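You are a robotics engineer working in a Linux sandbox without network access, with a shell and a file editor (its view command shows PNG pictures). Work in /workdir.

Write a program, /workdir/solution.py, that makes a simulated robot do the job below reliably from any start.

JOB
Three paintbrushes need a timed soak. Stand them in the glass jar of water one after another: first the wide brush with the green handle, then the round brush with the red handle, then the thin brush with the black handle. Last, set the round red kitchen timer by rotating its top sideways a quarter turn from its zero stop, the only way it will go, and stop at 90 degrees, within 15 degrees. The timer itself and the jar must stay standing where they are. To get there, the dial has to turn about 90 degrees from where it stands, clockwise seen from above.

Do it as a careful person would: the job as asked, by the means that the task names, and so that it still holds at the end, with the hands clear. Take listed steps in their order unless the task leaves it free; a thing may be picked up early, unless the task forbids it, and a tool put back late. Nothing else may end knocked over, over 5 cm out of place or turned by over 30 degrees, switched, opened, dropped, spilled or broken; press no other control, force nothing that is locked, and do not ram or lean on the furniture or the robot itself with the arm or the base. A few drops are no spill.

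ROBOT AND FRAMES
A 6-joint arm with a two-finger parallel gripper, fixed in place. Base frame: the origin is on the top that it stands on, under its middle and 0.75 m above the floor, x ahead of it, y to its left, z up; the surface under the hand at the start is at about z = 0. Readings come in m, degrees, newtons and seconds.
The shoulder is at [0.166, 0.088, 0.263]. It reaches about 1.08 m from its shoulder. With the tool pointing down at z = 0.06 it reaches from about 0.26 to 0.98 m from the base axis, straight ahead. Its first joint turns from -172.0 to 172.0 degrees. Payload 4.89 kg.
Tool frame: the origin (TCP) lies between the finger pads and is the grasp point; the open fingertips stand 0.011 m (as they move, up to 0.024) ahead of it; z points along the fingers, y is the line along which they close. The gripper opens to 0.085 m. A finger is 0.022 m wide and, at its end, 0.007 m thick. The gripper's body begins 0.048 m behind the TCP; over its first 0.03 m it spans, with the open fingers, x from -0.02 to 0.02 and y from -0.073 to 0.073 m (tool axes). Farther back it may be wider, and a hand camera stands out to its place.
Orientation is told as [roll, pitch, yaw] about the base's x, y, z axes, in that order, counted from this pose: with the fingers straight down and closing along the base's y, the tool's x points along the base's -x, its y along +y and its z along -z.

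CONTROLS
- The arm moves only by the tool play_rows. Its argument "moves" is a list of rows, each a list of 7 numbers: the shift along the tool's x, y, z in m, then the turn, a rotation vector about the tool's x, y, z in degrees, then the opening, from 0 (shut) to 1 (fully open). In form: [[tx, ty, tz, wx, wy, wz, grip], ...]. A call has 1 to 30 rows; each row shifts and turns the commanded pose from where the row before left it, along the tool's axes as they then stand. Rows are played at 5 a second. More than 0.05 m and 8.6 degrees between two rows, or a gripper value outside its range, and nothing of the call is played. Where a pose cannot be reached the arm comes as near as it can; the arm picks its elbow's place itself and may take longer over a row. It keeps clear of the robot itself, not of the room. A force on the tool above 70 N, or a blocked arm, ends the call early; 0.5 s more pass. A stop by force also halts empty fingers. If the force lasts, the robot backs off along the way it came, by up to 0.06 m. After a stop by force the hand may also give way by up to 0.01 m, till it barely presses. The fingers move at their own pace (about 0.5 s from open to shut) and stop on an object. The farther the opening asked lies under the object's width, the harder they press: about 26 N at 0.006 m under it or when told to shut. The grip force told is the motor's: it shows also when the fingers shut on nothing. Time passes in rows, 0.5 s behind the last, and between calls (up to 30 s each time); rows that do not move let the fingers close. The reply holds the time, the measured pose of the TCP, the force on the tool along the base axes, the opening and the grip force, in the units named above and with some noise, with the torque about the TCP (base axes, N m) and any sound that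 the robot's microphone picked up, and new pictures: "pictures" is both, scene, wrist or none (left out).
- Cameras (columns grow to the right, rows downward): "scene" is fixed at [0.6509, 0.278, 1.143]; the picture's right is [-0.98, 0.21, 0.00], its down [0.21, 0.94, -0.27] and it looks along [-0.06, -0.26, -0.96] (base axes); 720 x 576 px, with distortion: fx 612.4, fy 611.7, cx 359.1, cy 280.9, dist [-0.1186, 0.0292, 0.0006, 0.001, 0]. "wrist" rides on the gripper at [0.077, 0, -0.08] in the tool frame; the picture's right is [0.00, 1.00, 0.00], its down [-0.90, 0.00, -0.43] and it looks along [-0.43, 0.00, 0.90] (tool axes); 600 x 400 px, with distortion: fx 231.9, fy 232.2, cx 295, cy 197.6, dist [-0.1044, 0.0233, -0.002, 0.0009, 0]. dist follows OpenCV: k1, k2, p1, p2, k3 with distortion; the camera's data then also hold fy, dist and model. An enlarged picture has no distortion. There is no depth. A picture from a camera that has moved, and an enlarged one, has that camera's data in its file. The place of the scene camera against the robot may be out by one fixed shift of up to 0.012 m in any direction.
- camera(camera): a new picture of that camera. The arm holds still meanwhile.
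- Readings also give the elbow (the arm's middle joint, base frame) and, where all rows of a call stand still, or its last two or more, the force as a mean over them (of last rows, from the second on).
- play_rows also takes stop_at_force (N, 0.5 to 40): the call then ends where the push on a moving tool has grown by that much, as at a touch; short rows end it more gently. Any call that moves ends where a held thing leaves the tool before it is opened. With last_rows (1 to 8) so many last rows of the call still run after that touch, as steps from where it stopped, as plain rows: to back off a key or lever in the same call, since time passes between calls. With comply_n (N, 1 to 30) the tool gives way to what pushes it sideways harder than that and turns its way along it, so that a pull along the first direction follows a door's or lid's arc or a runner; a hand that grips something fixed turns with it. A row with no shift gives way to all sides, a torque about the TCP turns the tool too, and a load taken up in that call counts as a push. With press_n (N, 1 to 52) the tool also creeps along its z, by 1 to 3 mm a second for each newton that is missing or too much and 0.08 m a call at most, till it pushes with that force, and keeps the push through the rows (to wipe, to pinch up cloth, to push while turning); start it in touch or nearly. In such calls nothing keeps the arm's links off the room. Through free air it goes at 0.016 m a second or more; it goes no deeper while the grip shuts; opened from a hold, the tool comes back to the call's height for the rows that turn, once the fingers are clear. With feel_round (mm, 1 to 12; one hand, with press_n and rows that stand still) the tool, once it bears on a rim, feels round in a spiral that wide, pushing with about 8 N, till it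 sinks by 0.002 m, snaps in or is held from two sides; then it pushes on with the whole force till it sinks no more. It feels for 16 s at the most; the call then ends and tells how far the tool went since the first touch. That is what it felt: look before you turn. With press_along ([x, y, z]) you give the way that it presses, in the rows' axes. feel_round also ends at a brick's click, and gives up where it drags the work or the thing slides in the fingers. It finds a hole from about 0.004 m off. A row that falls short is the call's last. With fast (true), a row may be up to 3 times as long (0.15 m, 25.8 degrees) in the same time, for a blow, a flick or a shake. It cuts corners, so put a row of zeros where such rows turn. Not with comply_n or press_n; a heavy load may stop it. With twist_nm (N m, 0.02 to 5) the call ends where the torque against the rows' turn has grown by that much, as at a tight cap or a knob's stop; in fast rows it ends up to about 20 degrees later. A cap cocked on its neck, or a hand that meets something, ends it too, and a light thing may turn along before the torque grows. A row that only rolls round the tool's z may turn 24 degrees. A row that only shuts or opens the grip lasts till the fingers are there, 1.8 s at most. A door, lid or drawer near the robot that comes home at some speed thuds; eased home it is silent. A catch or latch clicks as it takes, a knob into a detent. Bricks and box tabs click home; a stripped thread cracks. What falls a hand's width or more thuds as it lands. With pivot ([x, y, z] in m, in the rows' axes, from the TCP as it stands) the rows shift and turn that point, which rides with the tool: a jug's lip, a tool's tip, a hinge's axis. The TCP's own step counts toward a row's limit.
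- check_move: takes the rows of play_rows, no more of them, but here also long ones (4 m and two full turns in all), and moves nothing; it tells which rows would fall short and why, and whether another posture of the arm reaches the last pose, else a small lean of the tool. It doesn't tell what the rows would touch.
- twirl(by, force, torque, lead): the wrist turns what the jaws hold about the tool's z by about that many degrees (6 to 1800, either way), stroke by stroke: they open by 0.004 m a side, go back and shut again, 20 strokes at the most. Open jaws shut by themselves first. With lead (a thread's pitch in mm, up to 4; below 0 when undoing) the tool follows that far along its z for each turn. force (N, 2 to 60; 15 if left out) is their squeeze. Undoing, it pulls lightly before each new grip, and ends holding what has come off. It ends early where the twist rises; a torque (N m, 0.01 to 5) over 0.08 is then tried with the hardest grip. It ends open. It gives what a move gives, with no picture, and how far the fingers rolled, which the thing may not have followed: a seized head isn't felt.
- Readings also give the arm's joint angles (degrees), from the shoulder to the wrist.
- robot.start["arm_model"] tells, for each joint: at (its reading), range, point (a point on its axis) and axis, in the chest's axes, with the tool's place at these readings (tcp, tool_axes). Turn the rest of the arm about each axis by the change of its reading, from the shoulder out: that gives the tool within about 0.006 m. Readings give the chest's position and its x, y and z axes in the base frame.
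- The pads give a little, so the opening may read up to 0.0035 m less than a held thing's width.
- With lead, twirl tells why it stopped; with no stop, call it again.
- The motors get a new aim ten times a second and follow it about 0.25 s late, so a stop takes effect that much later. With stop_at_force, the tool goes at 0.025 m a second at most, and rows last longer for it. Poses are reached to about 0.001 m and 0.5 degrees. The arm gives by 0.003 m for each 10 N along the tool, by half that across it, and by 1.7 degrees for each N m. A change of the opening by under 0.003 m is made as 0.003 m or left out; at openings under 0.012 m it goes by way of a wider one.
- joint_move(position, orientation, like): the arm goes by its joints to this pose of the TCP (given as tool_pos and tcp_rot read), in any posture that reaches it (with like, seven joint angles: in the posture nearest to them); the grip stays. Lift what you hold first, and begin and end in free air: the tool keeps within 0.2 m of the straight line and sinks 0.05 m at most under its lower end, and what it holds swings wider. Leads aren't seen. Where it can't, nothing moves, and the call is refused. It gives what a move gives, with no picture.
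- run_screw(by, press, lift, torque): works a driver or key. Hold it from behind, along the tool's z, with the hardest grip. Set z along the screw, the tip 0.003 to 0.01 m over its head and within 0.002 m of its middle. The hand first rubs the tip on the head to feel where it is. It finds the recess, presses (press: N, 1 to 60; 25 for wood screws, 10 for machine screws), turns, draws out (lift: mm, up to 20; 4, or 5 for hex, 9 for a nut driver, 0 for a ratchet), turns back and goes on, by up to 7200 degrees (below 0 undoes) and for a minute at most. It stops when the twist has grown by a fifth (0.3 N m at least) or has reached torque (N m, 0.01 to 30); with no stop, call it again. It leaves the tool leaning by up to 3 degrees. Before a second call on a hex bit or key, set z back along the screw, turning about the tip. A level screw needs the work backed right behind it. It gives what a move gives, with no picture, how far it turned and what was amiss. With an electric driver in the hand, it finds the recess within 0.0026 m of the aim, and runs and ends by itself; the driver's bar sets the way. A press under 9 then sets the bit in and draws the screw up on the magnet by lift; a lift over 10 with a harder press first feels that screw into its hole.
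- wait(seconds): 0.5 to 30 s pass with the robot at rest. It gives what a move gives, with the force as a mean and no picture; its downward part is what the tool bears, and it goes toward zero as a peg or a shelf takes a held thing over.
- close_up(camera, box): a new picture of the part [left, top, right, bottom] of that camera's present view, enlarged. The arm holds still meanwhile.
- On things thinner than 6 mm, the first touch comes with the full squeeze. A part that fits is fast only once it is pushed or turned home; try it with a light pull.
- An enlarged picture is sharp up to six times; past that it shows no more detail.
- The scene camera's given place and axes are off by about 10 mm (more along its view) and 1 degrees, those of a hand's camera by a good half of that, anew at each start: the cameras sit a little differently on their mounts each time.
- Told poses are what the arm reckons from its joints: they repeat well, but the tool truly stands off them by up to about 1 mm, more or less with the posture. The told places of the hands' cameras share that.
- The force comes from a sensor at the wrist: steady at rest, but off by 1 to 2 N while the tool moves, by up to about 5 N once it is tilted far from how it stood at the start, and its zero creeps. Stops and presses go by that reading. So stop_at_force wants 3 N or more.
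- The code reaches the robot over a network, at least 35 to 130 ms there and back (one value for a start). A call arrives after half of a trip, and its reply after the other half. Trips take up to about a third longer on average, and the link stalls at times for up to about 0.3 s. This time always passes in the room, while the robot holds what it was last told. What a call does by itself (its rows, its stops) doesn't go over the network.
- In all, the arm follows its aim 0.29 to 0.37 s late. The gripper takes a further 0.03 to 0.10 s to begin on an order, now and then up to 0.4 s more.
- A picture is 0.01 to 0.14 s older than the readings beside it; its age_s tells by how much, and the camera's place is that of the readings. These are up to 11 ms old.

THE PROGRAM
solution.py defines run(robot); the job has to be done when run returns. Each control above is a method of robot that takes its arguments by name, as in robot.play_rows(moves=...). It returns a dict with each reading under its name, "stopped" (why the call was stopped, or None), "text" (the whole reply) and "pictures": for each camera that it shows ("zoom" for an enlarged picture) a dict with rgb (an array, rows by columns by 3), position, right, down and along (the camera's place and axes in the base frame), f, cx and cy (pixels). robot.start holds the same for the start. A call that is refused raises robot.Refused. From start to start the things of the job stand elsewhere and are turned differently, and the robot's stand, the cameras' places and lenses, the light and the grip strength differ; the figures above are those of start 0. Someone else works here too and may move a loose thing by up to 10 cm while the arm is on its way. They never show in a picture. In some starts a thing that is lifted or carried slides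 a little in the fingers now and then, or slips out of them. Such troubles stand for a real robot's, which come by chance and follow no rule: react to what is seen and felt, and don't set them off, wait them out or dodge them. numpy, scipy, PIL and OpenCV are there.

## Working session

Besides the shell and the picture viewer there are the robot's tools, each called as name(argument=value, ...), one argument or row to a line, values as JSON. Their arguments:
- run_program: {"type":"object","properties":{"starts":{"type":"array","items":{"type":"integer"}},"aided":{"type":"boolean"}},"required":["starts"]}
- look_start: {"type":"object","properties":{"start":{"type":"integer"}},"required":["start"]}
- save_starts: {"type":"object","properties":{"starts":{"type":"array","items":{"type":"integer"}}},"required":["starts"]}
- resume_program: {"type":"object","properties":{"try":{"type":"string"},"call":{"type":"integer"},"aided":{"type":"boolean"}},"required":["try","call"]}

Start 0 reads:
clock: 0.0
tool_pos: [0.4557, -0.2688, 0.3889]
tcp_rot: [0.0, -0.1, 0.0]
contact_force: [0.0, 0.0, 0.0]
moment: [0.0, 0.0, 0.0]
finger_gap: 0.0853
finger_force: 0.1
joint angles: [-50.5, -3.9, 0.0, 102.2, 98.3, 90.0, -50.5]
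elbow: [0.0471, 0.0271, 0.6869]
chest position: [-0.0001, -0.0, 0.263]
chest axes: [[1.0, 0.0, 0.0], [0.0, 1.0, 0.0], [0.0, 0.0, 1.0]]
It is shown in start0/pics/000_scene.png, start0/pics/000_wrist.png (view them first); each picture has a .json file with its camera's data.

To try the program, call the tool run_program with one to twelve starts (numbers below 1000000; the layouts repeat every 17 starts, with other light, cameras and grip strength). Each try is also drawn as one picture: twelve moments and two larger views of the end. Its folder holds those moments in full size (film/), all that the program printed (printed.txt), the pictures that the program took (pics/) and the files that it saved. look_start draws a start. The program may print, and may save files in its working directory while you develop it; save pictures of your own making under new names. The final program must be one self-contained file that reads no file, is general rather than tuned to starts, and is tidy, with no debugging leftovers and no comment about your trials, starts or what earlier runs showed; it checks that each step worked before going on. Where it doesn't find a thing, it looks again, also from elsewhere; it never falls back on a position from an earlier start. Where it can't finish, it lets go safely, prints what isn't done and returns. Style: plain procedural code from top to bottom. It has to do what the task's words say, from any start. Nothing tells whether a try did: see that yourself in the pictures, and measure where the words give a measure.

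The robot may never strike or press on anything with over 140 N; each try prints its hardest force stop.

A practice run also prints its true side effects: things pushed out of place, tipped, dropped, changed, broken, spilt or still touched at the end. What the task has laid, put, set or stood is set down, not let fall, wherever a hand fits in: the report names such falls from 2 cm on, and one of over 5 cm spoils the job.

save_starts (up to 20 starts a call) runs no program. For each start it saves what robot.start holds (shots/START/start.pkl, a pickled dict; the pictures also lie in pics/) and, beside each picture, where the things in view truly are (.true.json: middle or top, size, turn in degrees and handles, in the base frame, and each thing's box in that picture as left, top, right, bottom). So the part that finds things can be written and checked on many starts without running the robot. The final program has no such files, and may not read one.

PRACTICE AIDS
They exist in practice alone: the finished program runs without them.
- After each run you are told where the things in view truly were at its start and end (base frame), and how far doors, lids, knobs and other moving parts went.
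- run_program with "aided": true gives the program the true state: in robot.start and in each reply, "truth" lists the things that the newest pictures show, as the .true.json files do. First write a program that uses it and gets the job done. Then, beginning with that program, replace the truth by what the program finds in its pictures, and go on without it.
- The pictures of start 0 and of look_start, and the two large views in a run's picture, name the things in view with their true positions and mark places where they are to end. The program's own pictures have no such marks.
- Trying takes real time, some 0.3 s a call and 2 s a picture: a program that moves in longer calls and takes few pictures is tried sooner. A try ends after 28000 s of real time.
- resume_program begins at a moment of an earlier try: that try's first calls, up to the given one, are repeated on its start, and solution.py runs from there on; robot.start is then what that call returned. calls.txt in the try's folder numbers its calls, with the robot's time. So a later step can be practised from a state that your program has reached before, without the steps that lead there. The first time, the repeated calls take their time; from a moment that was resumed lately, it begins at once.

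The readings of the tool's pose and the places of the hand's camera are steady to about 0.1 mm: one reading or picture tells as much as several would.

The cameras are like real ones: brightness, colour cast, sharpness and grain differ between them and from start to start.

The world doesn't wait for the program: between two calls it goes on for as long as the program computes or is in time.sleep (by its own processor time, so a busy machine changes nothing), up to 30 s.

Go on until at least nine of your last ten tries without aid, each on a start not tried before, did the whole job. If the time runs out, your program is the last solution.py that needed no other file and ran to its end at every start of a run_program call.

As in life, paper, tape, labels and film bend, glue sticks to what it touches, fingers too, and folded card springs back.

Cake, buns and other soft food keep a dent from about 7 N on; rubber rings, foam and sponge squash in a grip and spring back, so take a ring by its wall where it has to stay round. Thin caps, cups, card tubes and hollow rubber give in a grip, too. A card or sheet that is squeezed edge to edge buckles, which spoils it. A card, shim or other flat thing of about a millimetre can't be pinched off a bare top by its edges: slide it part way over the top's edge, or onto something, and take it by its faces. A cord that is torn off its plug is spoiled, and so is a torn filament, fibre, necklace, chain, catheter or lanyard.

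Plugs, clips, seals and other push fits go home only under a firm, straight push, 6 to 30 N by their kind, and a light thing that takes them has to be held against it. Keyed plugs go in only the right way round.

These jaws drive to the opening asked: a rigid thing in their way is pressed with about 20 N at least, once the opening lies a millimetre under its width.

```bash
cd /workdir; ls -laR . | head -50; cat start0/pics/*.json; nproc; python3 -c "import cv2, scipy, numpy; print(cv2.__version__, scipy.__version__, numpy.__version__)"; pip list 2>/dev/null
```

```text
.:
total 16
drwxr-xr-x  4 agent agent 4096 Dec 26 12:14 .
drwxr-xr-x 22 root  root  4096 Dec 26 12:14 ..
drwxr-xr-x  2 agent agent 4096 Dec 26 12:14 pics
drwxr-xr-x  3 agent agent 4096 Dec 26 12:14 start0

./pics:
total 8
drwxr-xr-x 2 agent agent 4096 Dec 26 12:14 .
drwxr-xr-x 4 agent agent 4096 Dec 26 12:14 ..

./start0:
total 12
drwxr-xr-x 3 agent agent 4096 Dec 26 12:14 .
drwxr-xr-x 4 agent agent 4096 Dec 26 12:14 ..
drwxr-xr-x 2 agent agent 4096 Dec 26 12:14 pics

./start0/pics:
total 924
drwxr-xr-x 2 agent agent   4096 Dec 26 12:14 .
drwxr-xr-x 3 agent agent   4096 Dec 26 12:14 ..
-rw-r--r-- 1 agent agent    273 Jan  1  1970 000_scene.json
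-rw-r--r-- 1 agent agent 591000 Jan  1  1970 000_scene.png
-rw-r--r-- 1 agent agent    276 Jan  1  1970 000_wrist.json
-rw-r--r-- 1 agent agent 335862 Jan  1  1970 000_wrist.png
{"position": [0.6509, 0.278, 1.143], "right": [-0.9766, 0.2149, 0.0], "down": [0.2071, 0.9413, -0.2666], "along": [-0.0573, -0.2604, -0.9638], "f": 612.4, "cx": 359.1, "cy": 280.9, "fy": 611.7, "dist": [-0.1186, 0.0292, 0.0006, 0.001, 0], "model": "radial", "age_s": 0.038}{"position": [0.3782, -0.2688, 0.4678], "right": [-0.0005, 1.0, -0.0004], "down": [0.9024, 0.0006, 0.4309], "along": [0.4309, -0.0001, -0.9024], "f": 231.9, "cx": 295.0, "cy": 197.6, "fy": 232.2, "dist": [-0.1044, 0.0233, -0.002, 0.0009, 0], "model": "radial", "age_s": 0.028}2
4.12.0 1.16.1 2.3.5
```

View /workdir/start0/pics/000_scene.png

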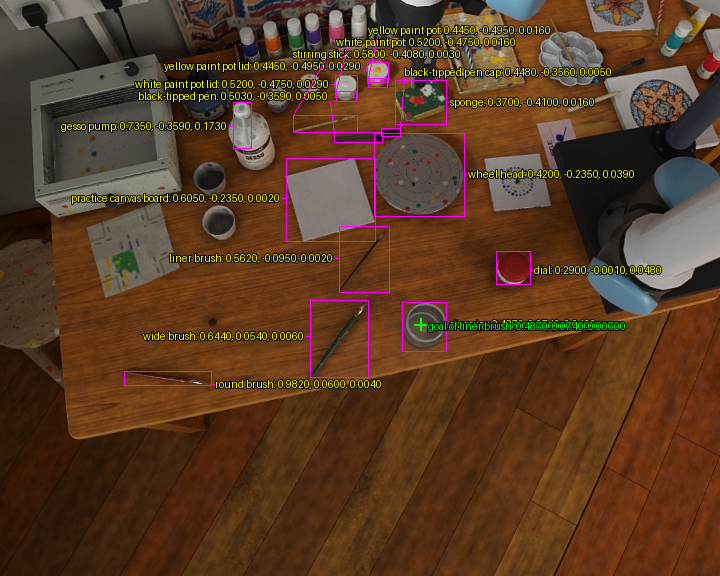

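View /workdir/start0/pics/000_wrist.png

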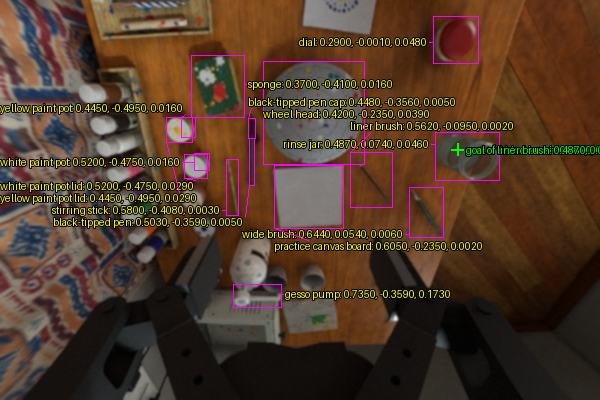

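save_starts(
  starts=[0,1,2,3,4,5,6,7,8,9,10,11,12,13,14,15,16],
)

```text
shots/0: start.pkl, pics/000_scene.true.json, pics/000_wrist.true.json
shots/1: start.pkl, pics/000_scene.true.json, pics/000_wrist.true.json
shots/2: start.pkl, pics/000_scene.true.json, pics/000_wrist.true.json
shots/3: start.pkl, pics/000_scene.true.json, pics/000_wrist.true.json
shots/4: start.pkl, pics/000_scene.true.json, pics/000_wrist.true.json
shots/5: start.pkl, pics/000_scene.true.json, pics/000_wrist.true.json
shots/6: start.pkl, pics/000_scene.true.json, pics/000_wrist.true.json
shots/7: start.pkl, pics/000_scene.true.json, pics/000_wrist.true.json
shots/8: start.pkl, pics/000_scene.true.json, pics/000_wrist.true.json
shots/9: start.pkl, pics/000_scene.true.json, pics/000_wrist.true.json
shots/10: start.pkl, pics/000_scene.true.json, pics/000_wrist.true.json
shots/11: start.pkl, pics/000_scene.true.json, pics/000_wrist.true.json
shots/12: start.pkl, pics/000_scene.true.json, pics/000_wrist.true.json
shots/13: start.pkl, pics/000_scene.true.json, pics/000_wrist.true.json
shots/14: start.pkl, pics/000_scene.true.json, pics/000_wrist.true.json
shots/15: start.pkl, pics/000_scene.true.json, pics/000_wrist.true.json
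shots/16: start.pkl, pics/000_scene.true.json, pics/000_wrist.true.json
```

```bash
cd /workdir; ls shots/0 shots/0/pics; cat shots/0/pics/000_scene.true.json; echo; python3 -c "
import pickle
d=pickle.load(open('shots/0/start.pkl','rb'))
for k,v in d.items():
    if k=='pictures':
        for c,p in v.items():
            print(c,{a:(b.shape if a=='rgb' else b) for a,b in p.items()})
    else: print(k,repr(v))
"
```

```text
shots/0:
pics
start.pkl

shots/0/pics:
000_scene.json
000_scene.png
000_scene.true.json
000_wrist.json
000_wrist.png
000_wrist.true.json
{"time_s": 0.0, "things": [{"name": "wide brush", "centre": [0.644, 0.054, 0.006], "size": [0.185, 0.012, 0.012], "yaw": -138.0, "tilt": 2, "foot_top_z": [-0.003, 0.014], "box": [310, 300, 368, 377]}, {"name": "rinse jar", "centre": [0.487, 0.074, 0.046], "size": [0.076, 0.076, 0.092], "yaw": -53.0, "tilt": 0, "foot_top_z": [0.0, 0.092], "box": [402, 302, 446, 351]}, {"name": "round brush", "centre": [0.982, 0.06, 0.004], "size": [0.175, 0.009, 0.009], "yaw": 161.0, "tilt": 1, "foot_top_z": [-0.002, 0.011], "box": [124, 371, 211, 385]}, {"name": "liner brush", "centre": [0.562, -0.095, 0.002], "size": [0.175, 0.005, 0.005], "yaw": -138.0, "tilt": 1, "foot_top_z": [-0.001, 0.006], "box": [339, 226, 389, 292]}, {"name": "dial", "centre": [0.29, -0.001, 0.048], "moves": "turns", "axis": [0.0, 0.0, -1.0], "pivot": [0.29, -0.001, 0.039], "now": 0.0, "shut_open": [0.0, 355.0], "box": [496, 251, 530, 284]}, {"name": "wheel head", "centre": [0.42, -0.235, 0.039], "handles": [[0.42, -0.147, 0.04]], "moves": "turns", "axis": [0.0, 0.0, 1.0], "pivot": [0.42, -0.235, 0.031], "now": -0.0, "shut_open": [0.0, 360.0], "box": [374, 133, 464, 216]}, {"name": "gesso pump", "centre": [0.735, -0.359, 0.173], "handles": [[0.735, -0.37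, 0.184]], "moves": "slides", "axis": [0.0, 0.0, -1.0], "now": -0.0, "shut_open": [0.0, 0.013], "box": [233, 102, 251, 148]}, {"name": "black-tipped pen cap", "centre": [0.448, -0.356, 0.005], "size": [0.011, 0.014, 0.038], "yaw": -6.0, "tilt": 90, "foot_top_z": [0.0, 0.011], "box": [381, 128, 400, 136]}, {"name": "black-tipped pen", "centre": [0.503, -0.359, 0.005], "size": [0.01, 0.011, 0.134], "yaw": -5.0, "tilt": 90, "foot_top_z": [0.0, 0.01], "box": [334, 132, 382, 142]}, {"name": "sponge", "centre": [0.37, -0.41, 0.016], "corners": [[0.331, -0.447, 0.003], [0.419, -0.432, 0.003], [0.409, -0.373, 0.003], [0.321, -0.388, 0.017]], "top_z": 0.032, "box": [395, 80, 446, 124]}, {"name": "practice canvas board", "centre": [0.605, -0.235, 0.002], "size": [0.15, 0.15, 0.004], "yaw": -176.0, "tilt": 0, "foot_top_z": [0.0, 0.004], "box": [286, 158, 375, 241]}, {"name": "white paint pot lid", "centre": [0.52, -0.475, 0.029], "size": [0.046, 0.046, 0.01], "yaw": -180.0, "tilt": 0, "foot_top_z": [0.024, 0.034], "box": [335, 75, 357, 97]}, {"name": "yellow paint pot lid", "centre": [0.445, -0.495, 0.029], "size": [0.046, 0.046, 0.01], "yaw": -180.0, "tilt": 0, "foot_top_z": [0.024, 0.034], "box": [367, 62, 388, 82]}, {"name": "stirring stick", "centre": [0.58, -0.408, 0.003], "size": [0.14, 0.006, 0.006], "yaw": 3.0, "tilt": 0, "foot_top_z": [0.0, 0.006], "box": [293, 115, 357, 132]}, {"name": "white paint pot", "centre": [0.52, -0.475, 0.016], "size": [0.042, 0.042, 0.032], "yaw": -180.0, "tilt": 0, "foot_top_z": [0.0, 0.032], "box": [336, 91, 356, 101]}, {"name": "yellow paint pot", "centre": [0.445, -0.495, 0.016], "size": [0.042, 0.042, 0.032], "yaw": -180.0, "tilt": 0, "foot_top_z": [0.0, 0.032], "box": [368, 78, 387, 87]}]}
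stopped None
text 'clock: 0.0\ntool_pos: [0.4557, -0.2688, 0.3889]\ntcp_rot: [0.0, -0.1, 0.0]\ncontact_force: [0.0, 0.0, 0.0]\nmoment: [0.0, 0.0, 0.0]\nfinger_gap: 0.0853\nfinger_force: 0.1\njoint angles: [-50.5, -3.9, 0.0, 102.2, 98.3, 90.0, -50.5]\nelbow: [0.0471, 0.0271, 0.6869]\nchest position: [-0.0001, -0.0, 0.263]\nchest axes: [[1.0, 0.0, 0.0], [0.0, 1.0, 0.0], [0.0, 0.0, 1.0]]'
clock 0.0
tool_pos [0.4557, -0.2688, 0.3889]
tcp_rot [0.0, -0.1, 0.0]
contact_force [0.0, 0.0, 0.0]
moment [0.0, 0.0, 0.0]
finger_gap 0.0853
finger_force 0.1
joint angles [-50.5, -3.9, 0.0, 102.2, 98.3, 90.0, -50.5]
elbow [0.0471, 0.0271, 0.6869]
chest position [-0.0001, -0.0, 0.263]
chest axes [[1.0, 0.0, 0.0], [0.0, 1.0, 0.0], [0.0, 0.0, 1.0]]
scene {'position': array([0.6509, 0.278 , 1.143 ]), 'right': array([-0.9766,  0.2149,  0.    ]), 'down': array([ 0.2071,  0.9413, -0.2666]), 'along': array([-0.0573, -0.2604, -0.9638]), 'f': 612.4, 'cx': 359.1, 'cy': 280.9, 'fy': 611.7, 'dist': array([-0.1186,  0.0292,  0.0006,  0.001 ,  0.    ]), 'model': 'radial', 'age_s': 0.038, 'rgb': (576, 720, 3)}
wrist {'position': array([ 0.3782, -0.2688,  0.4678]), 'right': array([-5.e-04,  1.e+00, -4.e-04]), 'down': array([9.024e-01, 6.000e-04, 4.309e-01]), 'along': array([ 4.309e-01, -1.000e-04, -9.024e-01]), 'f': 231.9, 'cx': 295.0, 'cy': 197.6, 'fy': 232.2, 'dist': array([-0.1044,  0.0233, -0.002 ,  0.0009,  0.    ]), 'model': 'radial', 'age_s': 0.028, 'rgb': (400, 600, 3)}
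arm_model {'at': [-50.49, -3.94, 0.0, 102.17, 98.27, 89.95, -50.47], 'range': [[-170.0, 170.0], [-95.0, 112.0], [0.0, 0.0], [2.0, 164.0], [-66.0, 273.0], [-170.0, 170.0], [-175.0, 175.0]], 'point': [[0.06, 0.0, 0.0], [0.1665, 0.0878, 0.0], [0.1665, 0.0878, 0.0], [0.0468, 0.027, 0.424], [0.2936, -0.2723, 0.3679], [0.3916, -0.1915, 0.3679], [0.4554, -0.2687, 0.268]], 'axis': [[0.0, 0.0, 1.0], [0.7715, 0.6363, 0.0], [0.0, 0.0, 0.0], [0.7715, 0.6363, 0.0], [-0.7715, -0.6363, 0.0], [-0.6363, 0.7715, -0.0008], [0.0012, -0.0001, -1.0]], 'slides': [False, False, False, False, False, False, False], 'tcp': [0.4555, -0.2687, 0.126], 'tool_axes': [[-1.0, 0.0003, -0.0012], [0.0003, 1.0, -0.0001], [0.0012, -0.0001, -1.0]]}
```

```bash
cd /workdir; mkdir -p tmp; python3 -c "
import pickle,json,cv2,numpy as np
ims=[]
for s in range(17):
    d=pickle.load(open(f'shots/{s}/start.pkl','rb'))
    t=json.load(open(f'shots/{s}/pics/000_scene.true.json'))['things']
    p=d['pictures']['scene']
    print(s,d['tool_pos'],d['tcp_rot'],'cam',p['position'],p['along'],p['f'],p['rgb'].shape, 'w',d['pictures']['wrist']['f'],d['pictures']['wrist']['rgb'].shape, d['chest position'])
    for x in t:
        if 'brush' in x['name'] or x['name'] in('rinse jar','dial'):
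            print('    ',x['name'],x['centre'],x.get('size'),x.get('yaw'),x.get('pivot'),x.get('now'))
    print('    others', [x['name'] for x in t if not ('brush' in x['name'] or x['name'] in('rinse jar','dial'))].__len__())
    im=p['rgb'][:,:,::-1].copy(); cv2.putText(im,str(s),(10,560),0,1,(0,255,255),2); ims.append(im)
while len(ims)<18: ims.append(ims[0]*0)
for k in range(3):
    cv2.imwrite(f'tmp/m{k}.png',np.vstack([np.hstack(ims[k*6+r*3:k*6+r*3+3]) for r in range(2)]))
"
```

```text
0 [0.4557, -0.2688, 0.3889] [0.0, -0.1, 0.0] cam [0.6509 0.278  1.143 ] [-0.0573 -0.2604 -0.9638] 612.4 (576, 720, 3) w 231.9 (400, 600, 3) [-0.0001, -0.0, 0.263]
     wide brush [0.644, 0.054, 0.006] [0.185, 0.012, 0.012] -138.0 None None
     rinse jar [0.487, 0.074, 0.046] [0.076, 0.076, 0.092] -53.0 None None
     round brush [0.982, 0.06, 0.004] [0.175, 0.009, 0.009] 161.0 None None
     liner brush [0.562, -0.095, 0.002] [0.175, 0.005, 0.005] -138.0 None None
     dial [0.29, -0.001, 0.048] None None [0.29, -0.001, 0.039] 0.0
    others 11
1 [0.2434, -0.3901, 0.3807] [0.1, 0.0, 0.0] cam [ 0.5807 -0.4836  1.1065] [-0.1556  0.079  -0.9847] 479.3 (576, 720, 3) w 231.9 (400, 600, 3) [0.0, 0.0002, 0.263]
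     wide brush [0.501, -0.506, 0.006] [0.185, 0.012, 0.012] 41.0 None None
     rinse jar [0.402, -0.265, 0.046] [0.076, 0.076, 0.092] -175.0 None None
     round brush [0.729, -0.625, 0.004] [0.175, 0.009, 0.009] 123.0 None None
     liner brush [0.502, -0.666, 0.002] [0.175, 0.005, 0.005] 136.0 None None
     dial [0.239, -0.372, 0.048] None None [0.239, -0.372, 0.039] 0.0
    others 4
2 [0.0486, 0.4453, 0.3385] [0.0, 0.0, 0.0] cam [0.2134 0.2868 1.1584] [ 0.2245  0.0205 -0.9743] 560.2 (576, 720, 3) w 231.9 (400, 600, 3) [-0.0001, 0.0002, 0.263]
     wide brush [0.396, 0.514, 0.006] [0.185, 0.012, 0.012] -123.0 None None
     rinse jar [0.313, 0.186, 0.046] [0.076, 0.076, 0.092] 90.0 None None
     round brush [0.759, 0.672, 0.004] [0.175, 0.009, 0.009] 87.0 None None
     liner brush [0.642, 0.446, 0.002] [0.175, 0.005, 0.005] 62.0 None None
     dial [0.206, 0.244, 0.048] None None [0.206, 0.244, 0.039] 0.0
    others 1
3 [0.1181, -0.4611, 0.3373] [0.0, 0.0, 0.0] cam [ 0.6993 -0.4544  1.1003] [-0.3487  0.0133 -0.9371] 531.2 (576, 720, 3) w 231.9 (400, 600, 3) [0.0001, 0.0001, 0.2628]
     wide brush [0.311, -0.219, 0.006] [0.185, 0.012, 0.012] -46.0 None None
     rinse jar [0.222, -0.296, 0.046] [0.076, 0.076, 0.092] 135.0 None None
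     round brush [0.656, -0.736, 0.004] [0.175, 0.009, 0.009] 136.0 None None
     liner brush [0.415, -0.4, 0.002] [0.175, 0.005, 0.005] -139.0 None None
     dial [0.45, -0.255, 0.048] None None [0.45, -0.255, 0.039] 0.0
    others 11
4 [0.1928, -0.4458, 0.4111] [-0.1, 0.0, 0.2] cam [ 0.4887 -0.2245  1.06  ] [-0.2246 -0.1914 -0.9555] 535.9 (576, 720, 3) w 231.9 (400, 600, 3) [-0.0001, -0.0002, 0.2629]
     wide brush [0.324, -0.277, 0.006] [0.185, 0.012, 0.012] -65.0 None None
     rinse jar [0.276, -0.389, 0.046] [0.076, 0.076, 0.092] 65.0 None None
     round brush [0.109, -0.298, 0.004] [0.175, 0.009, 0.009] -15.0 None None
     liner brush [0.519, -0.45, 0.002] [0.175, 0.005, 0.005] 149.0 None None
     dial [0.644, -0.598, 0.048] None None [0.644, -0.598, 0.039] 0.0
    others 0
5 [0.5294, -0.2675, 0.3574] [0.0, 0.0, 0.0] cam [ 0.6838 -0.0574  1.263 ] [-0.1466  0.0455 -0.9882] 445.2 (576, 720, 3) w 231.9 (400, 600, 3) [0.0001, -0.0, 0.263]
     wide brush [0.607, 0.095, 0.006] [0.185, 0.012, 0.012] 10.0 None None
     rinse jar [0.506, -0.055, 0.046] [0.076, 0.076, 0.092] 139.0 None None
     round brush [1.033, 0.026, 0.004] [0.175, 0.009, 0.009] -168.0 None None
     liner brush [0.611, -0.03, 0.002] [0.175, 0.005, 0.005] -95.0 None None
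     dial [0.182, -0.06, 0.048] None None [0.182, -0.06, 0.039] 0.0
    others 11
6 [0.374, -0.2563, 0.3406] [0.0, 0.0, 0.0] cam [ 0.8996 -0.2025  1.1205] [-0.2909  0.1587 -0.9435] 666.6 (576, 720, 3) w 231.9 (400, 600, 3) [-0.0002, -0.0001, 0.263]
     wide brush [0.776, -0.074, 0.006] [0.185, 0.012, 0.012] 7.0 None None
     rinse jar [0.735, 0.074, 0.046] [0.076, 0.076, 0.092] -173.0 None None
     round brush [0.948, 0.081, 0.004] [0.175, 0.009, 0.009] 157.0 None None
     liner brush [0.563, 0.059, 0.002] [0.175, 0.005, 0.005] 54.0 None None
     dial [0.292, -0.034, 0.048] None None [0.292, -0.034, 0.039] 0.0
    others 11
7 [0.5483, -0.334, 0.3499] [0.0, 0.0, 0.0] cam [ 0.4544 -0.106   1.1368] [ 0.0527  0.1063 -0.9929] 652.4 (576, 720, 3) w 231.9 (400, 600, 3) [-0.0002, -0.0, 0.2629]
     wide brush [0.908, 0.01, 0.006] [0.185, 0.012, 0.012] 138.0 None None
     rinse jar [0.392, -0.069, 0.046] [0.076, 0.076, 0.092] 150.0 None None
     round brush [0.717, -0.141, 0.004] [0.175, 0.009, 0.009] -6.0 None None
     liner brush [0.669, -0.051, 0.002] [0.175, 0.005, 0.005] -2.0 None None
     dial [0.501, 0.029, 0.048] None None [0.501, 0.029, 0.039] 0.0
    others 11
8 [0.5903, -0.0615, 0.3793] [0.0, 0.0, 0.0] cam [0.3665 0.3364 1.1055] [ 0.2038 -0.3232 -0.9241] 700.8 (576, 720, 3) w 231.9 (400, 600, 3) [-0.0001, -0.0001, 0.263]
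     wide brush [0.513, -0.027, 0.006] [0.185, 0.012, 0.012] 57.0 None None
     rinse jar [0.381, 0.0, 0.046] [0.076, 0.076, 0.092] -76.0 None None
     round brush [0.94, -0.011, 0.004] [0.175, 0.009, 0.009] -145.0 None None
     liner brush [0.653, 0.06, 0.002] [0.175, 0.005, 0.005] -124.0 None None
     dial [0.268, 0.092, 0.048] None None [0.268, 0.092, 0.039] 0.0
    others 3
9 [0.3459, -0.3137, 0.3906] [-0.1, 0.0, 0.1] cam [ 0.6948 -0.5532  1.4313] [-0.1628  0.0907 -0.9825] 693.3 (576, 720, 3) w 231.9 (400, 600, 3) [-0.0001, 0.0, 0.2631]
     wide brush [0.578, -0.431, 0.006] [0.185, 0.012, 0.012] -58.0 None None
     rinse jar [0.405, -0.47, 0.046] [0.076, 0.076, 0.092] -134.0 None None
     round brush [0.423, -0.62, 0.004] [0.175, 0.009, 0.009] 58.0 None None
     liner brush [0.753, -0.54, 0.002] [0.175, 0.005, 0.005] 171.0 None None
     dial [0.45, -0.233, 0.048] None None [0.45, -0.233, 0.039] 0.0
    others 2
10 [0.4247, -0.473, 0.3251] [0.0, 0.0, 0.1] cam [ 0.6697 -0.2099  1.0917] [-0.2478 -0.1569 -0.956 ] 573.5 (576, 720, 3) w 231.9 (400, 600, 3) [0.0, 0.0001, 0.2629]
     wide brush [0.749, -0.603, 0.006] [0.185, 0.012, 0.012] 163.0 None None
     rinse jar [0.366, -0.246, 0.046] [0.076, 0.076, 0.092] 102.0 None None
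     round brush [0.59, -0.445, 0.004] [0.175, 0.009, 0.009] 46.0 None None
     liner brush [0.5, -0.346, 0.002] [0.175, 0.005, 0.005] 165.0 None None
     dial [0.256, -0.311, 0.048] None None [0.256, -0.311, 0.039] 0.0
    others 7
11 [0.5463, -0.2707, 0.348] [0.0, 0.0, 0.0] cam [ 0.6697 -0.172   1.1469] [-0.0893  0.1562 -0.9837] 695.5 (576, 720, 3) w 231.9 (400, 600, 3) [-0.0001, 0.0001, 0.263]
     wide brush [0.789, -0.052, 0.006] [0.185, 0.012, 0.012] 2.0 None None
     rinse jar [0.511, -0.081, 0.046] [0.076, 0.076, 0.092] -96.0 None None
     round brush [0.905, -0.094, 0.004] [0.175, 0.009, 0.009] -2.0 None None
     liner brush [0.872, 0.078, 0.002] [0.175, 0.005, 0.005] 176.0 None None
     dial [0.272, 0.072, 0.048] None None [0.272, 0.072, 0.039] 0.0
    others 11
12 [0.1634, -0.5305, 0.3652] [0.0, 0.0, -0.1] cam [ 0.6972 -0.5163  1.0618] [-0.3289  0.1202 -0.9367] 454.7 (576, 720, 3) w 231.9 (400, 600, 3) [-0.0001, -0.0, 0.2628]
     wide brush [0.576, -0.466, 0.006] [0.185, 0.012, 0.012] -97.0 None None
     rinse jar [0.254, -0.271, 0.046] [0.076, 0.076, 0.092] -12.0 None None
     round brush [0.673, -0.628, 0.004] [0.175, 0.009, 0.009] -98.0 None None
     liner brush [0.448, -0.613, 0.002] [0.175, 0.005, 0.005] 155.0 None None
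     dial [0.426, -0.329, 0.048] None None [0.426, -0.329, 0.039] 0.0
    others 11
13 [0.4977, -0.0218, 0.3108] [0.1, -0.1, 0.1] cam [ 0.3012 -0.1884  1.1032] [ 0.0296 -0.1834 -0.9826] 560.6 (576, 720, 3) w 231.9 (400, 600, 3) [-0.0001, 0.0001, 0.2631]
     wide brush [0.51, -0.575, 0.006] [0.185, 0.012, 0.012] -139.0 None None
     rinse jar [0.308, -0.346, 0.046] [0.076, 0.076, 0.092] 68.0 None None
     round brush [0.635, -0.635, 0.004] [0.175, 0.009, 0.009] -101.0 None None
     liner brush [0.441, -0.413, 0.002] [0.175, 0.005, 0.005] 89.0 None None
     dial [0.206, -0.254, 0.048] None None [0.206, -0.254, 0.039] 0.0
    others 0
14 [0.4644, 0.0249, 0.4129] [0.0, 0.0, 0.0] cam [ 0.705  -0.1968  1.1316] [-0.1114  0.2399 -0.9644] 646.5 (576, 720, 3) w 231.9 (400, 600, 3) [-0.0001, -0.0001, 0.2631]
     wide brush [0.729, -0.01, 0.006] [0.185, 0.012, 0.012] -60.0 None None
     rinse jar [0.526, -0.055, 0.046] [0.076, 0.076, 0.092] -154.0 None None
     round brush [0.967, 0.04, 0.004] [0.175, 0.009, 0.009] 86.0 None None
     liner brush [0.638, 0.02, 0.002] [0.175, 0.005, 0.005] -96.0 None None
     dial [0.245, 0.103, 0.048] None None [0.245, 0.103, 0.039] 0.0
    others 0
15 [0.5343, -0.0621, 0.3066] [0.1, 0.1, 0.1] cam [ 0.3528 -0.5507  1.1172] [-0.0611  0.1246 -0.9903] 471.9 (576, 720, 3) w 231.9 (400, 600, 3) [-0.0, 0.0002, 0.2629]
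     wide brush [0.304, -0.296, 0.006] [0.185, 0.012, 0.012] 42.0 None None
     rinse jar [0.343, -0.445, 0.046] [0.076, 0.076, 0.092] 158.0 None None
     round brush [0.139, -0.303, 0.004] [0.175, 0.009, 0.009] 76.0 None None
     liner brush [0.223, -0.128, 0.002] [0.175, 0.005, 0.005] -68.0 None None
     dial [0.556, -0.732, 0.048] None None [0.556, -0.732, 0.039] 0.0
    others 11
16 [0.008, -0.573, 0.3359] [0.0, 0.0, 0.1] cam [ 0.5472 -0.4146  1.1101] [-0.213  -0.0099 -0.977 ] 511.6 (576, 720, 3) w 231.9 (400, 600, 3) [0.0001, -0.0, 0.263]
     wide brush [0.515, -0.418, 0.006] [0.185, 0.012, 0.012] -1.0 None None
     rinse jar [0.339, -0.438, 0.046] [0.076, 0.076, 0.092] 135.0 None None
     round brush [0.695, -0.642, 0.004] [0.175, 0.009, 0.009] 49.0 None None
     liner brush [0.413, -0.586, 0.002] [0.175, 0.005, 0.005] -53.0 None None
     dial [0.271, -0.33, 0.048] None None [0.271, -0.33, 0.039] 0.0
    others 11
```

View /workdir/tmp/m0.png

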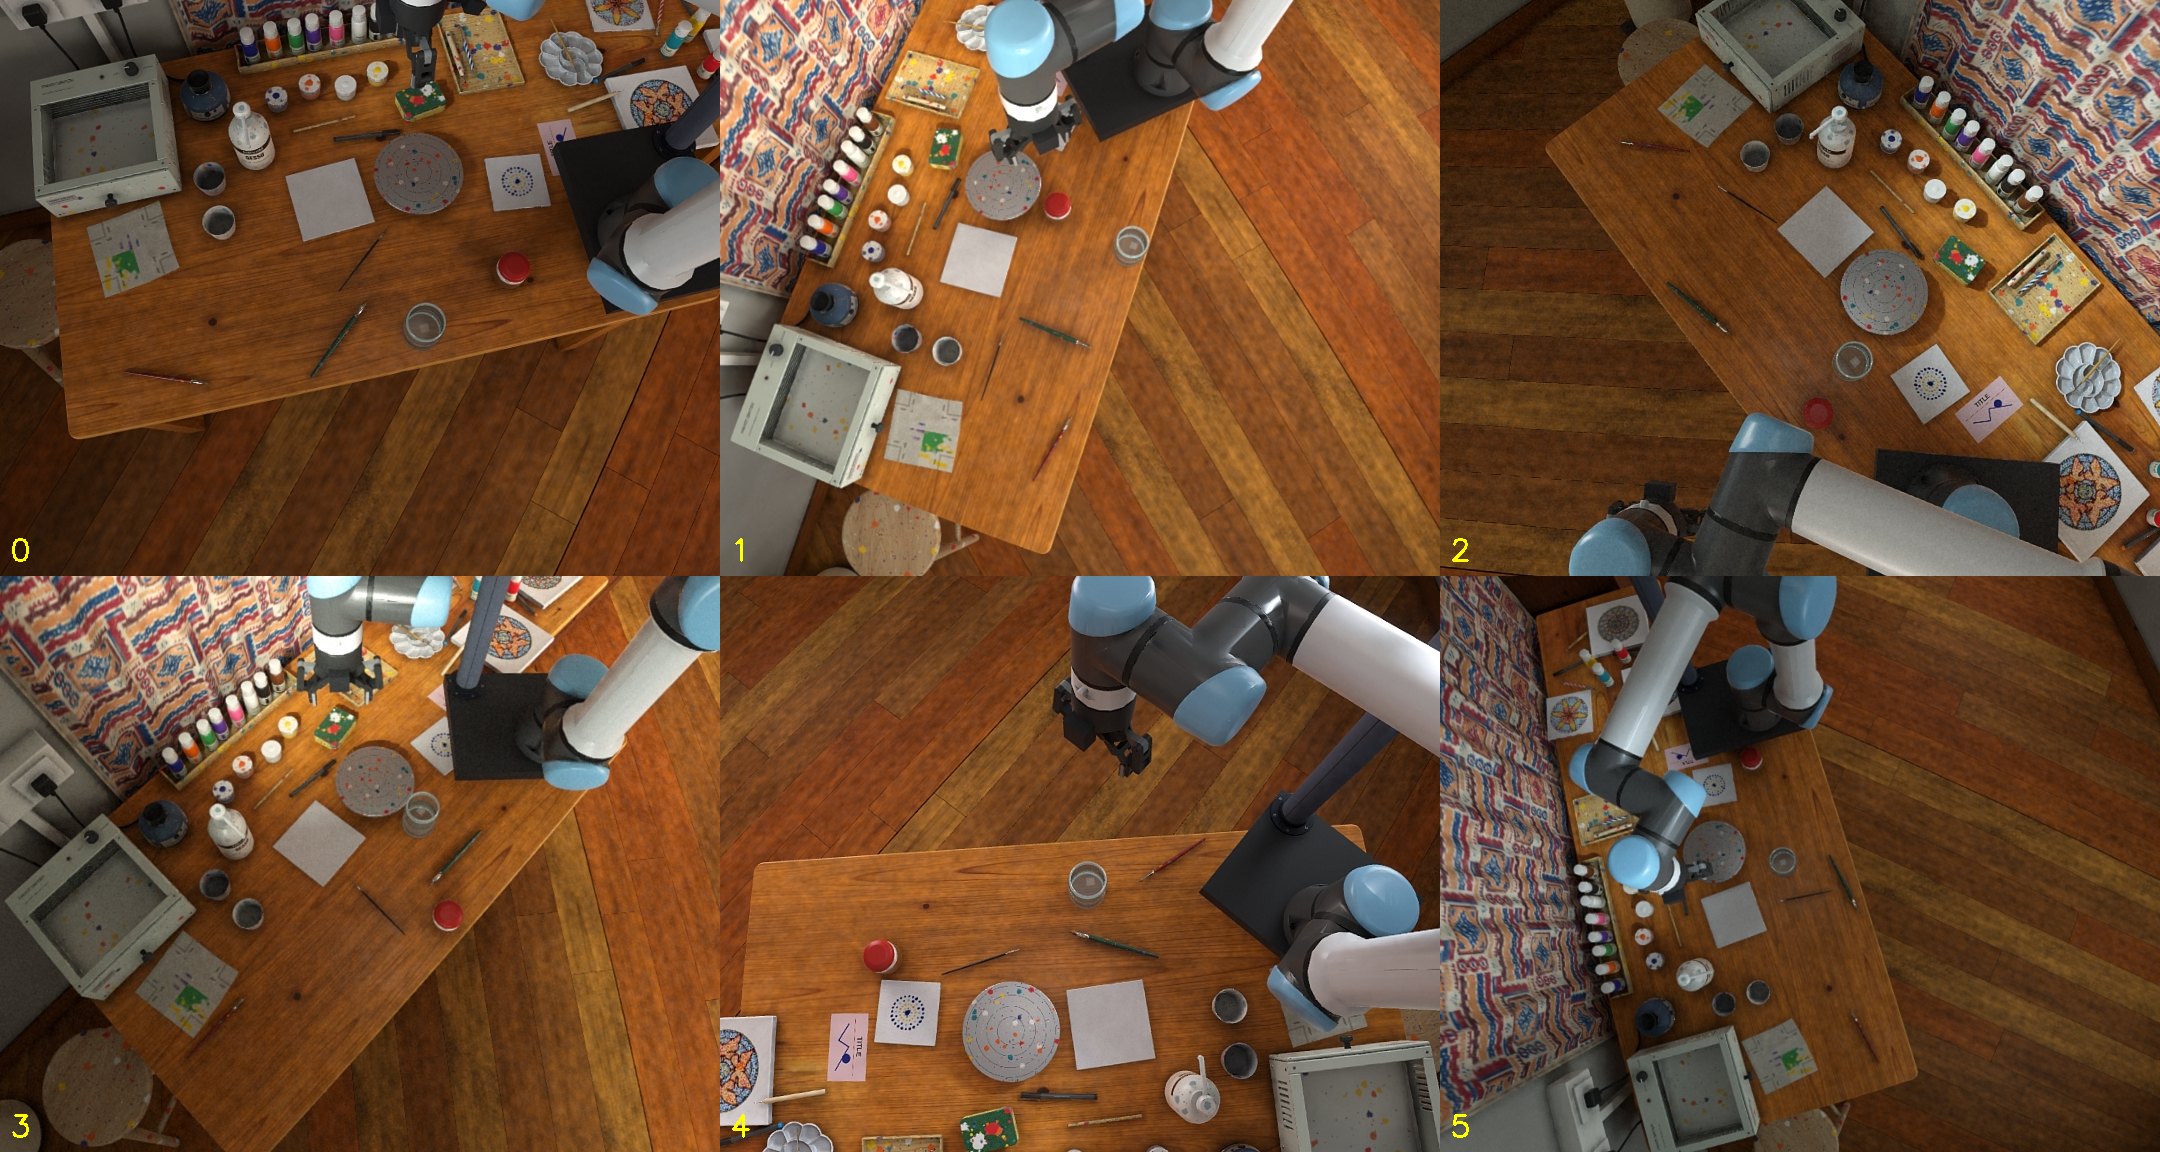

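View /workdir/tmp/m1.png

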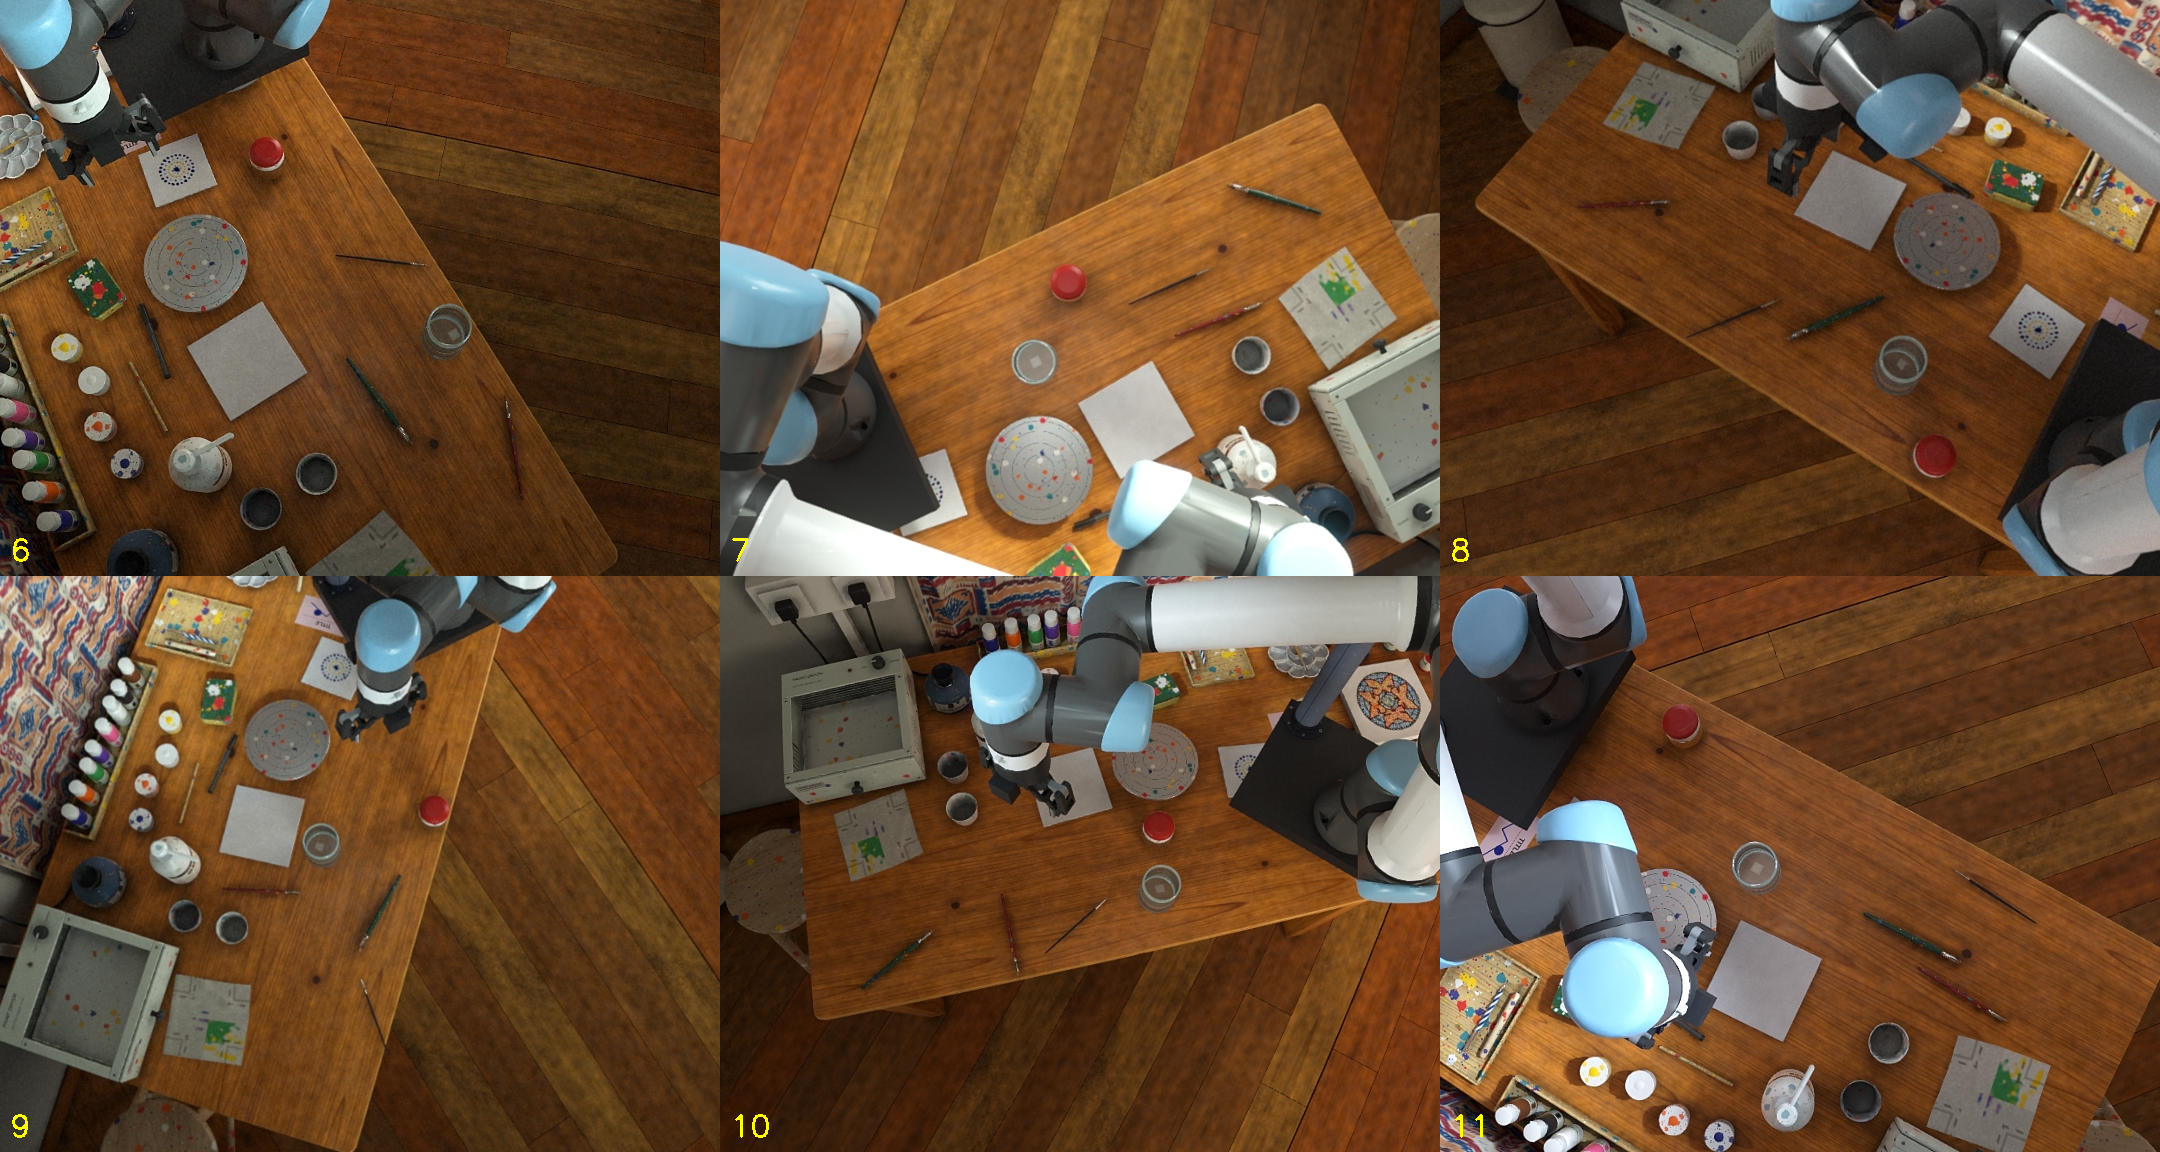

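View /workdir/tmp/m2.png

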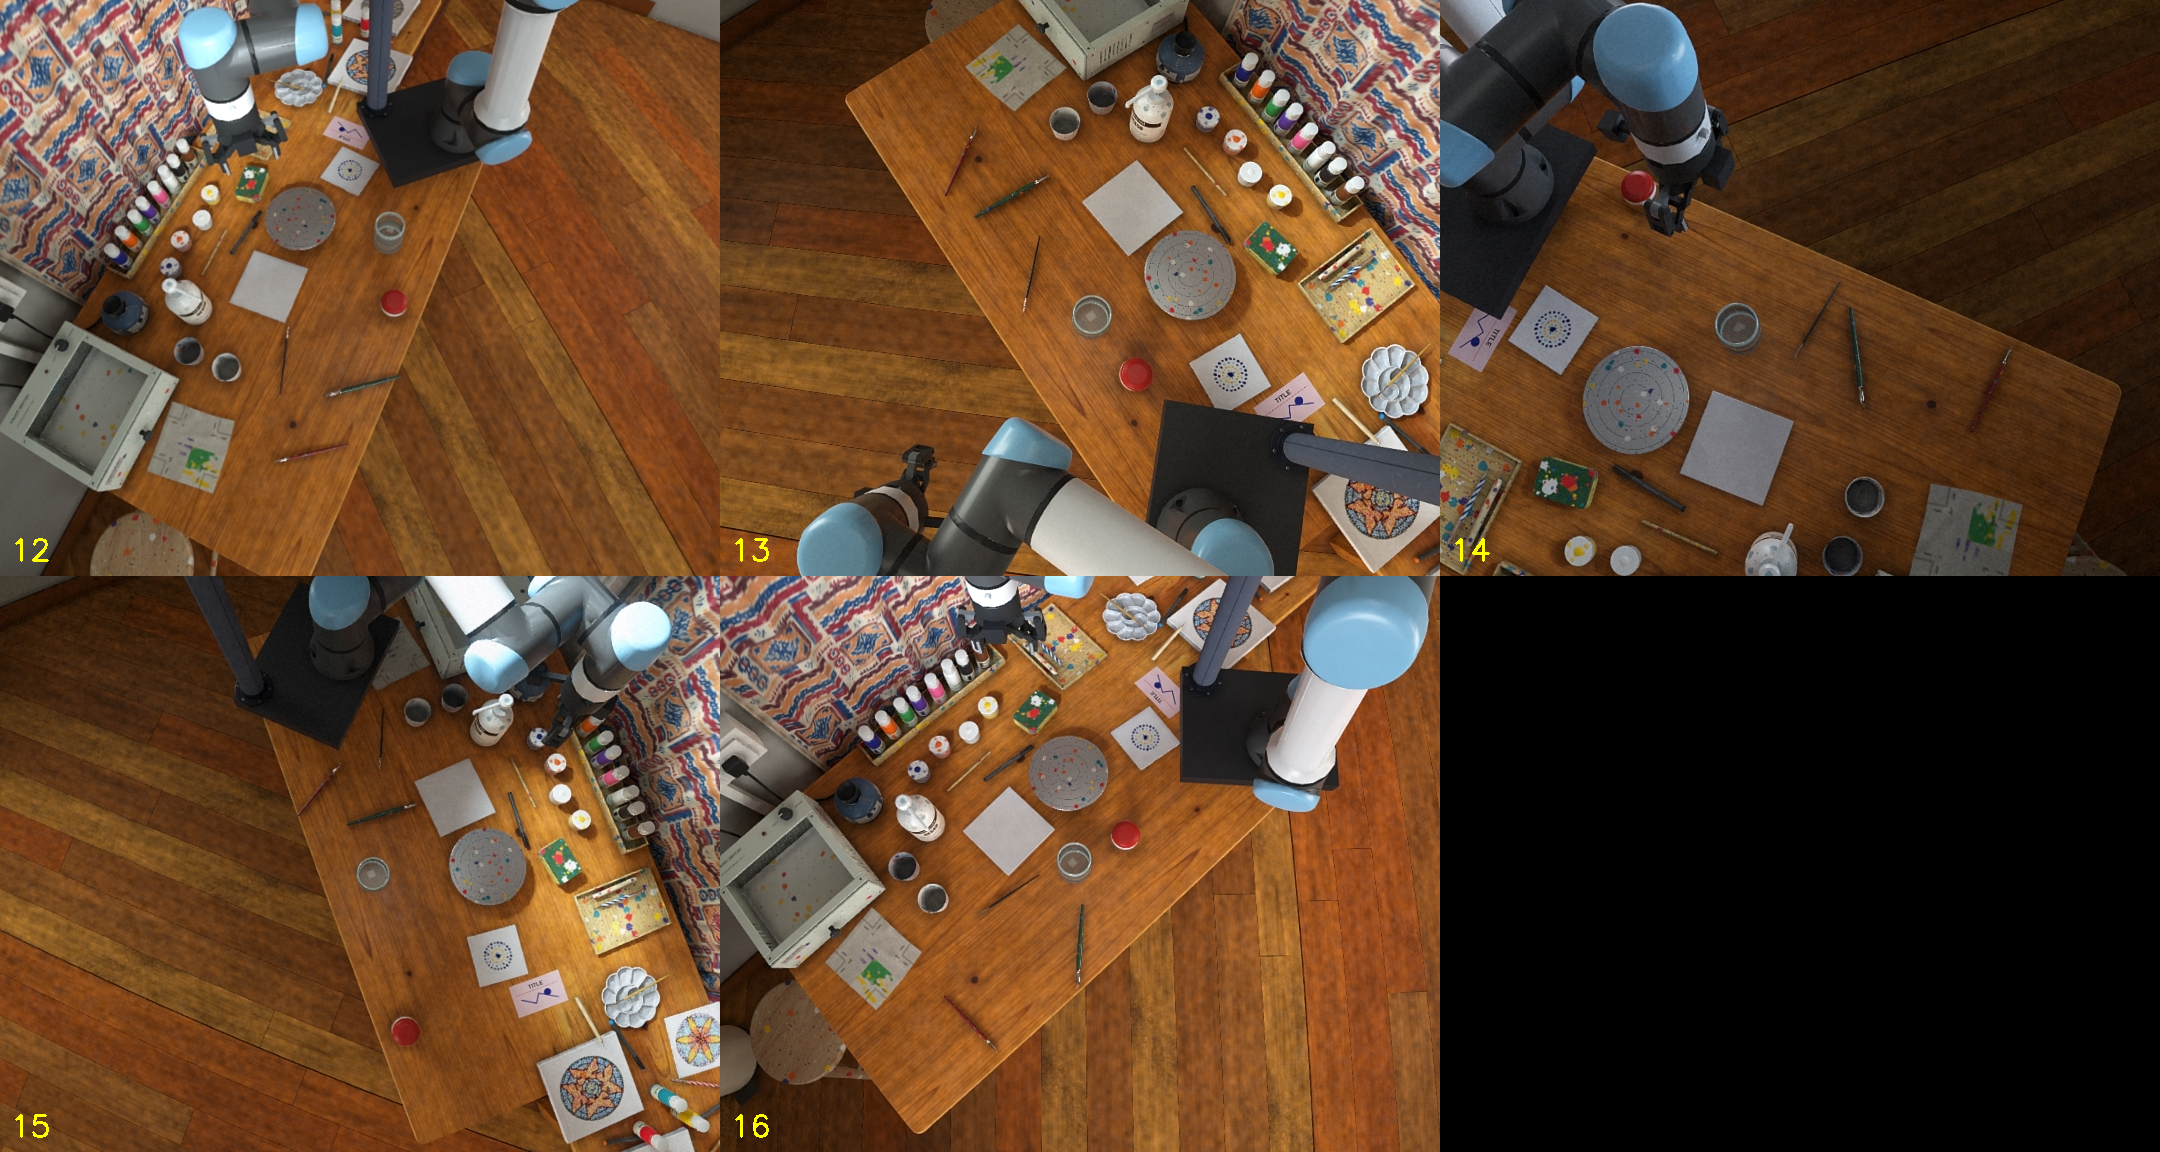

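```bash
cd /workdir; cat > solution.py <<'EOF'
import numpy as np, cv2
from scipy.spatial.transform import Rotation as Rot
R0=np.diag([-1.,1,-1])
def pose(r):
    return np.array(r['tool_pos']), Rot.from_euler('xyz',r['tcp_rot'],degrees=True).as_matrix()@R0
def rows(p0,Ra,p1,Rb,g):
    rv=Rot.from_matrix(Ra.T@Rb).as_rotvec()
    n=int(max(1,np.ceil(np.linalg.norm(p1-p0)/0.045),np.ceil(np.degrees(np.linalg.norm(rv))/8)))
    out=[];R=Ra
    for i in range(n):
        out.append([*(R.T@(p1-p0)/n),*np.degrees(rv/n),g]); R=R@Rot.from_rotvec(rv/n).as_matrix()
    return [[float(v) for v in r] for r in out]
def run(robot):
    r=robot.start
    T={t['name']:t for t in r['truth']} if isinstance(r['truth'],list) else r['truth']
    print(type(r['truth']), list(T))
    for n in ['wide brush','round brush','liner brush','rinse jar','dial']:
        b=T[n]['box'];cx=(b[0]+b[2])//2;cy=(b[1]+b[3])//2
        z=robot.close_up(camera='scene',box=[cx-60,cy-48,cx+60,cy+48])
        print(n,{k:(v.shape if k=='rgb' else v) for k,v in z['pictures']['zoom'].items()})
    print(z['text'])
    for n,h in [('wide brush',.12),('liner brush',.12),('rinse jar',.2),('dial',.15)]:
        p,R=pose(r)
        c=np.array(T[n]['centre']);c[2]=h
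        q=p.copy();q[2]=.25
        for tgt in (q,np.array([c[0],c[1],.25]),c):
            p,R=pose(r)
            m=rows(p,R,tgt,R0,1.0)
            print(robot.check_move(moves=m)['text'])
            r=robot.play_rows(moves=m,pictures='wrist' if tgt is c else 'none')
        print(r['text']); print({k:v for k,v in r.items() if k not in('text','pictures','truth')})
        z=robot.close_up(camera='wrist',box=[200,100,400,300])
        print(n,{k:(v.shape if k=='rgb' else v) for k,v in z['pictures']['zoom'].items()})
EOF
```

```text
(no output)
```

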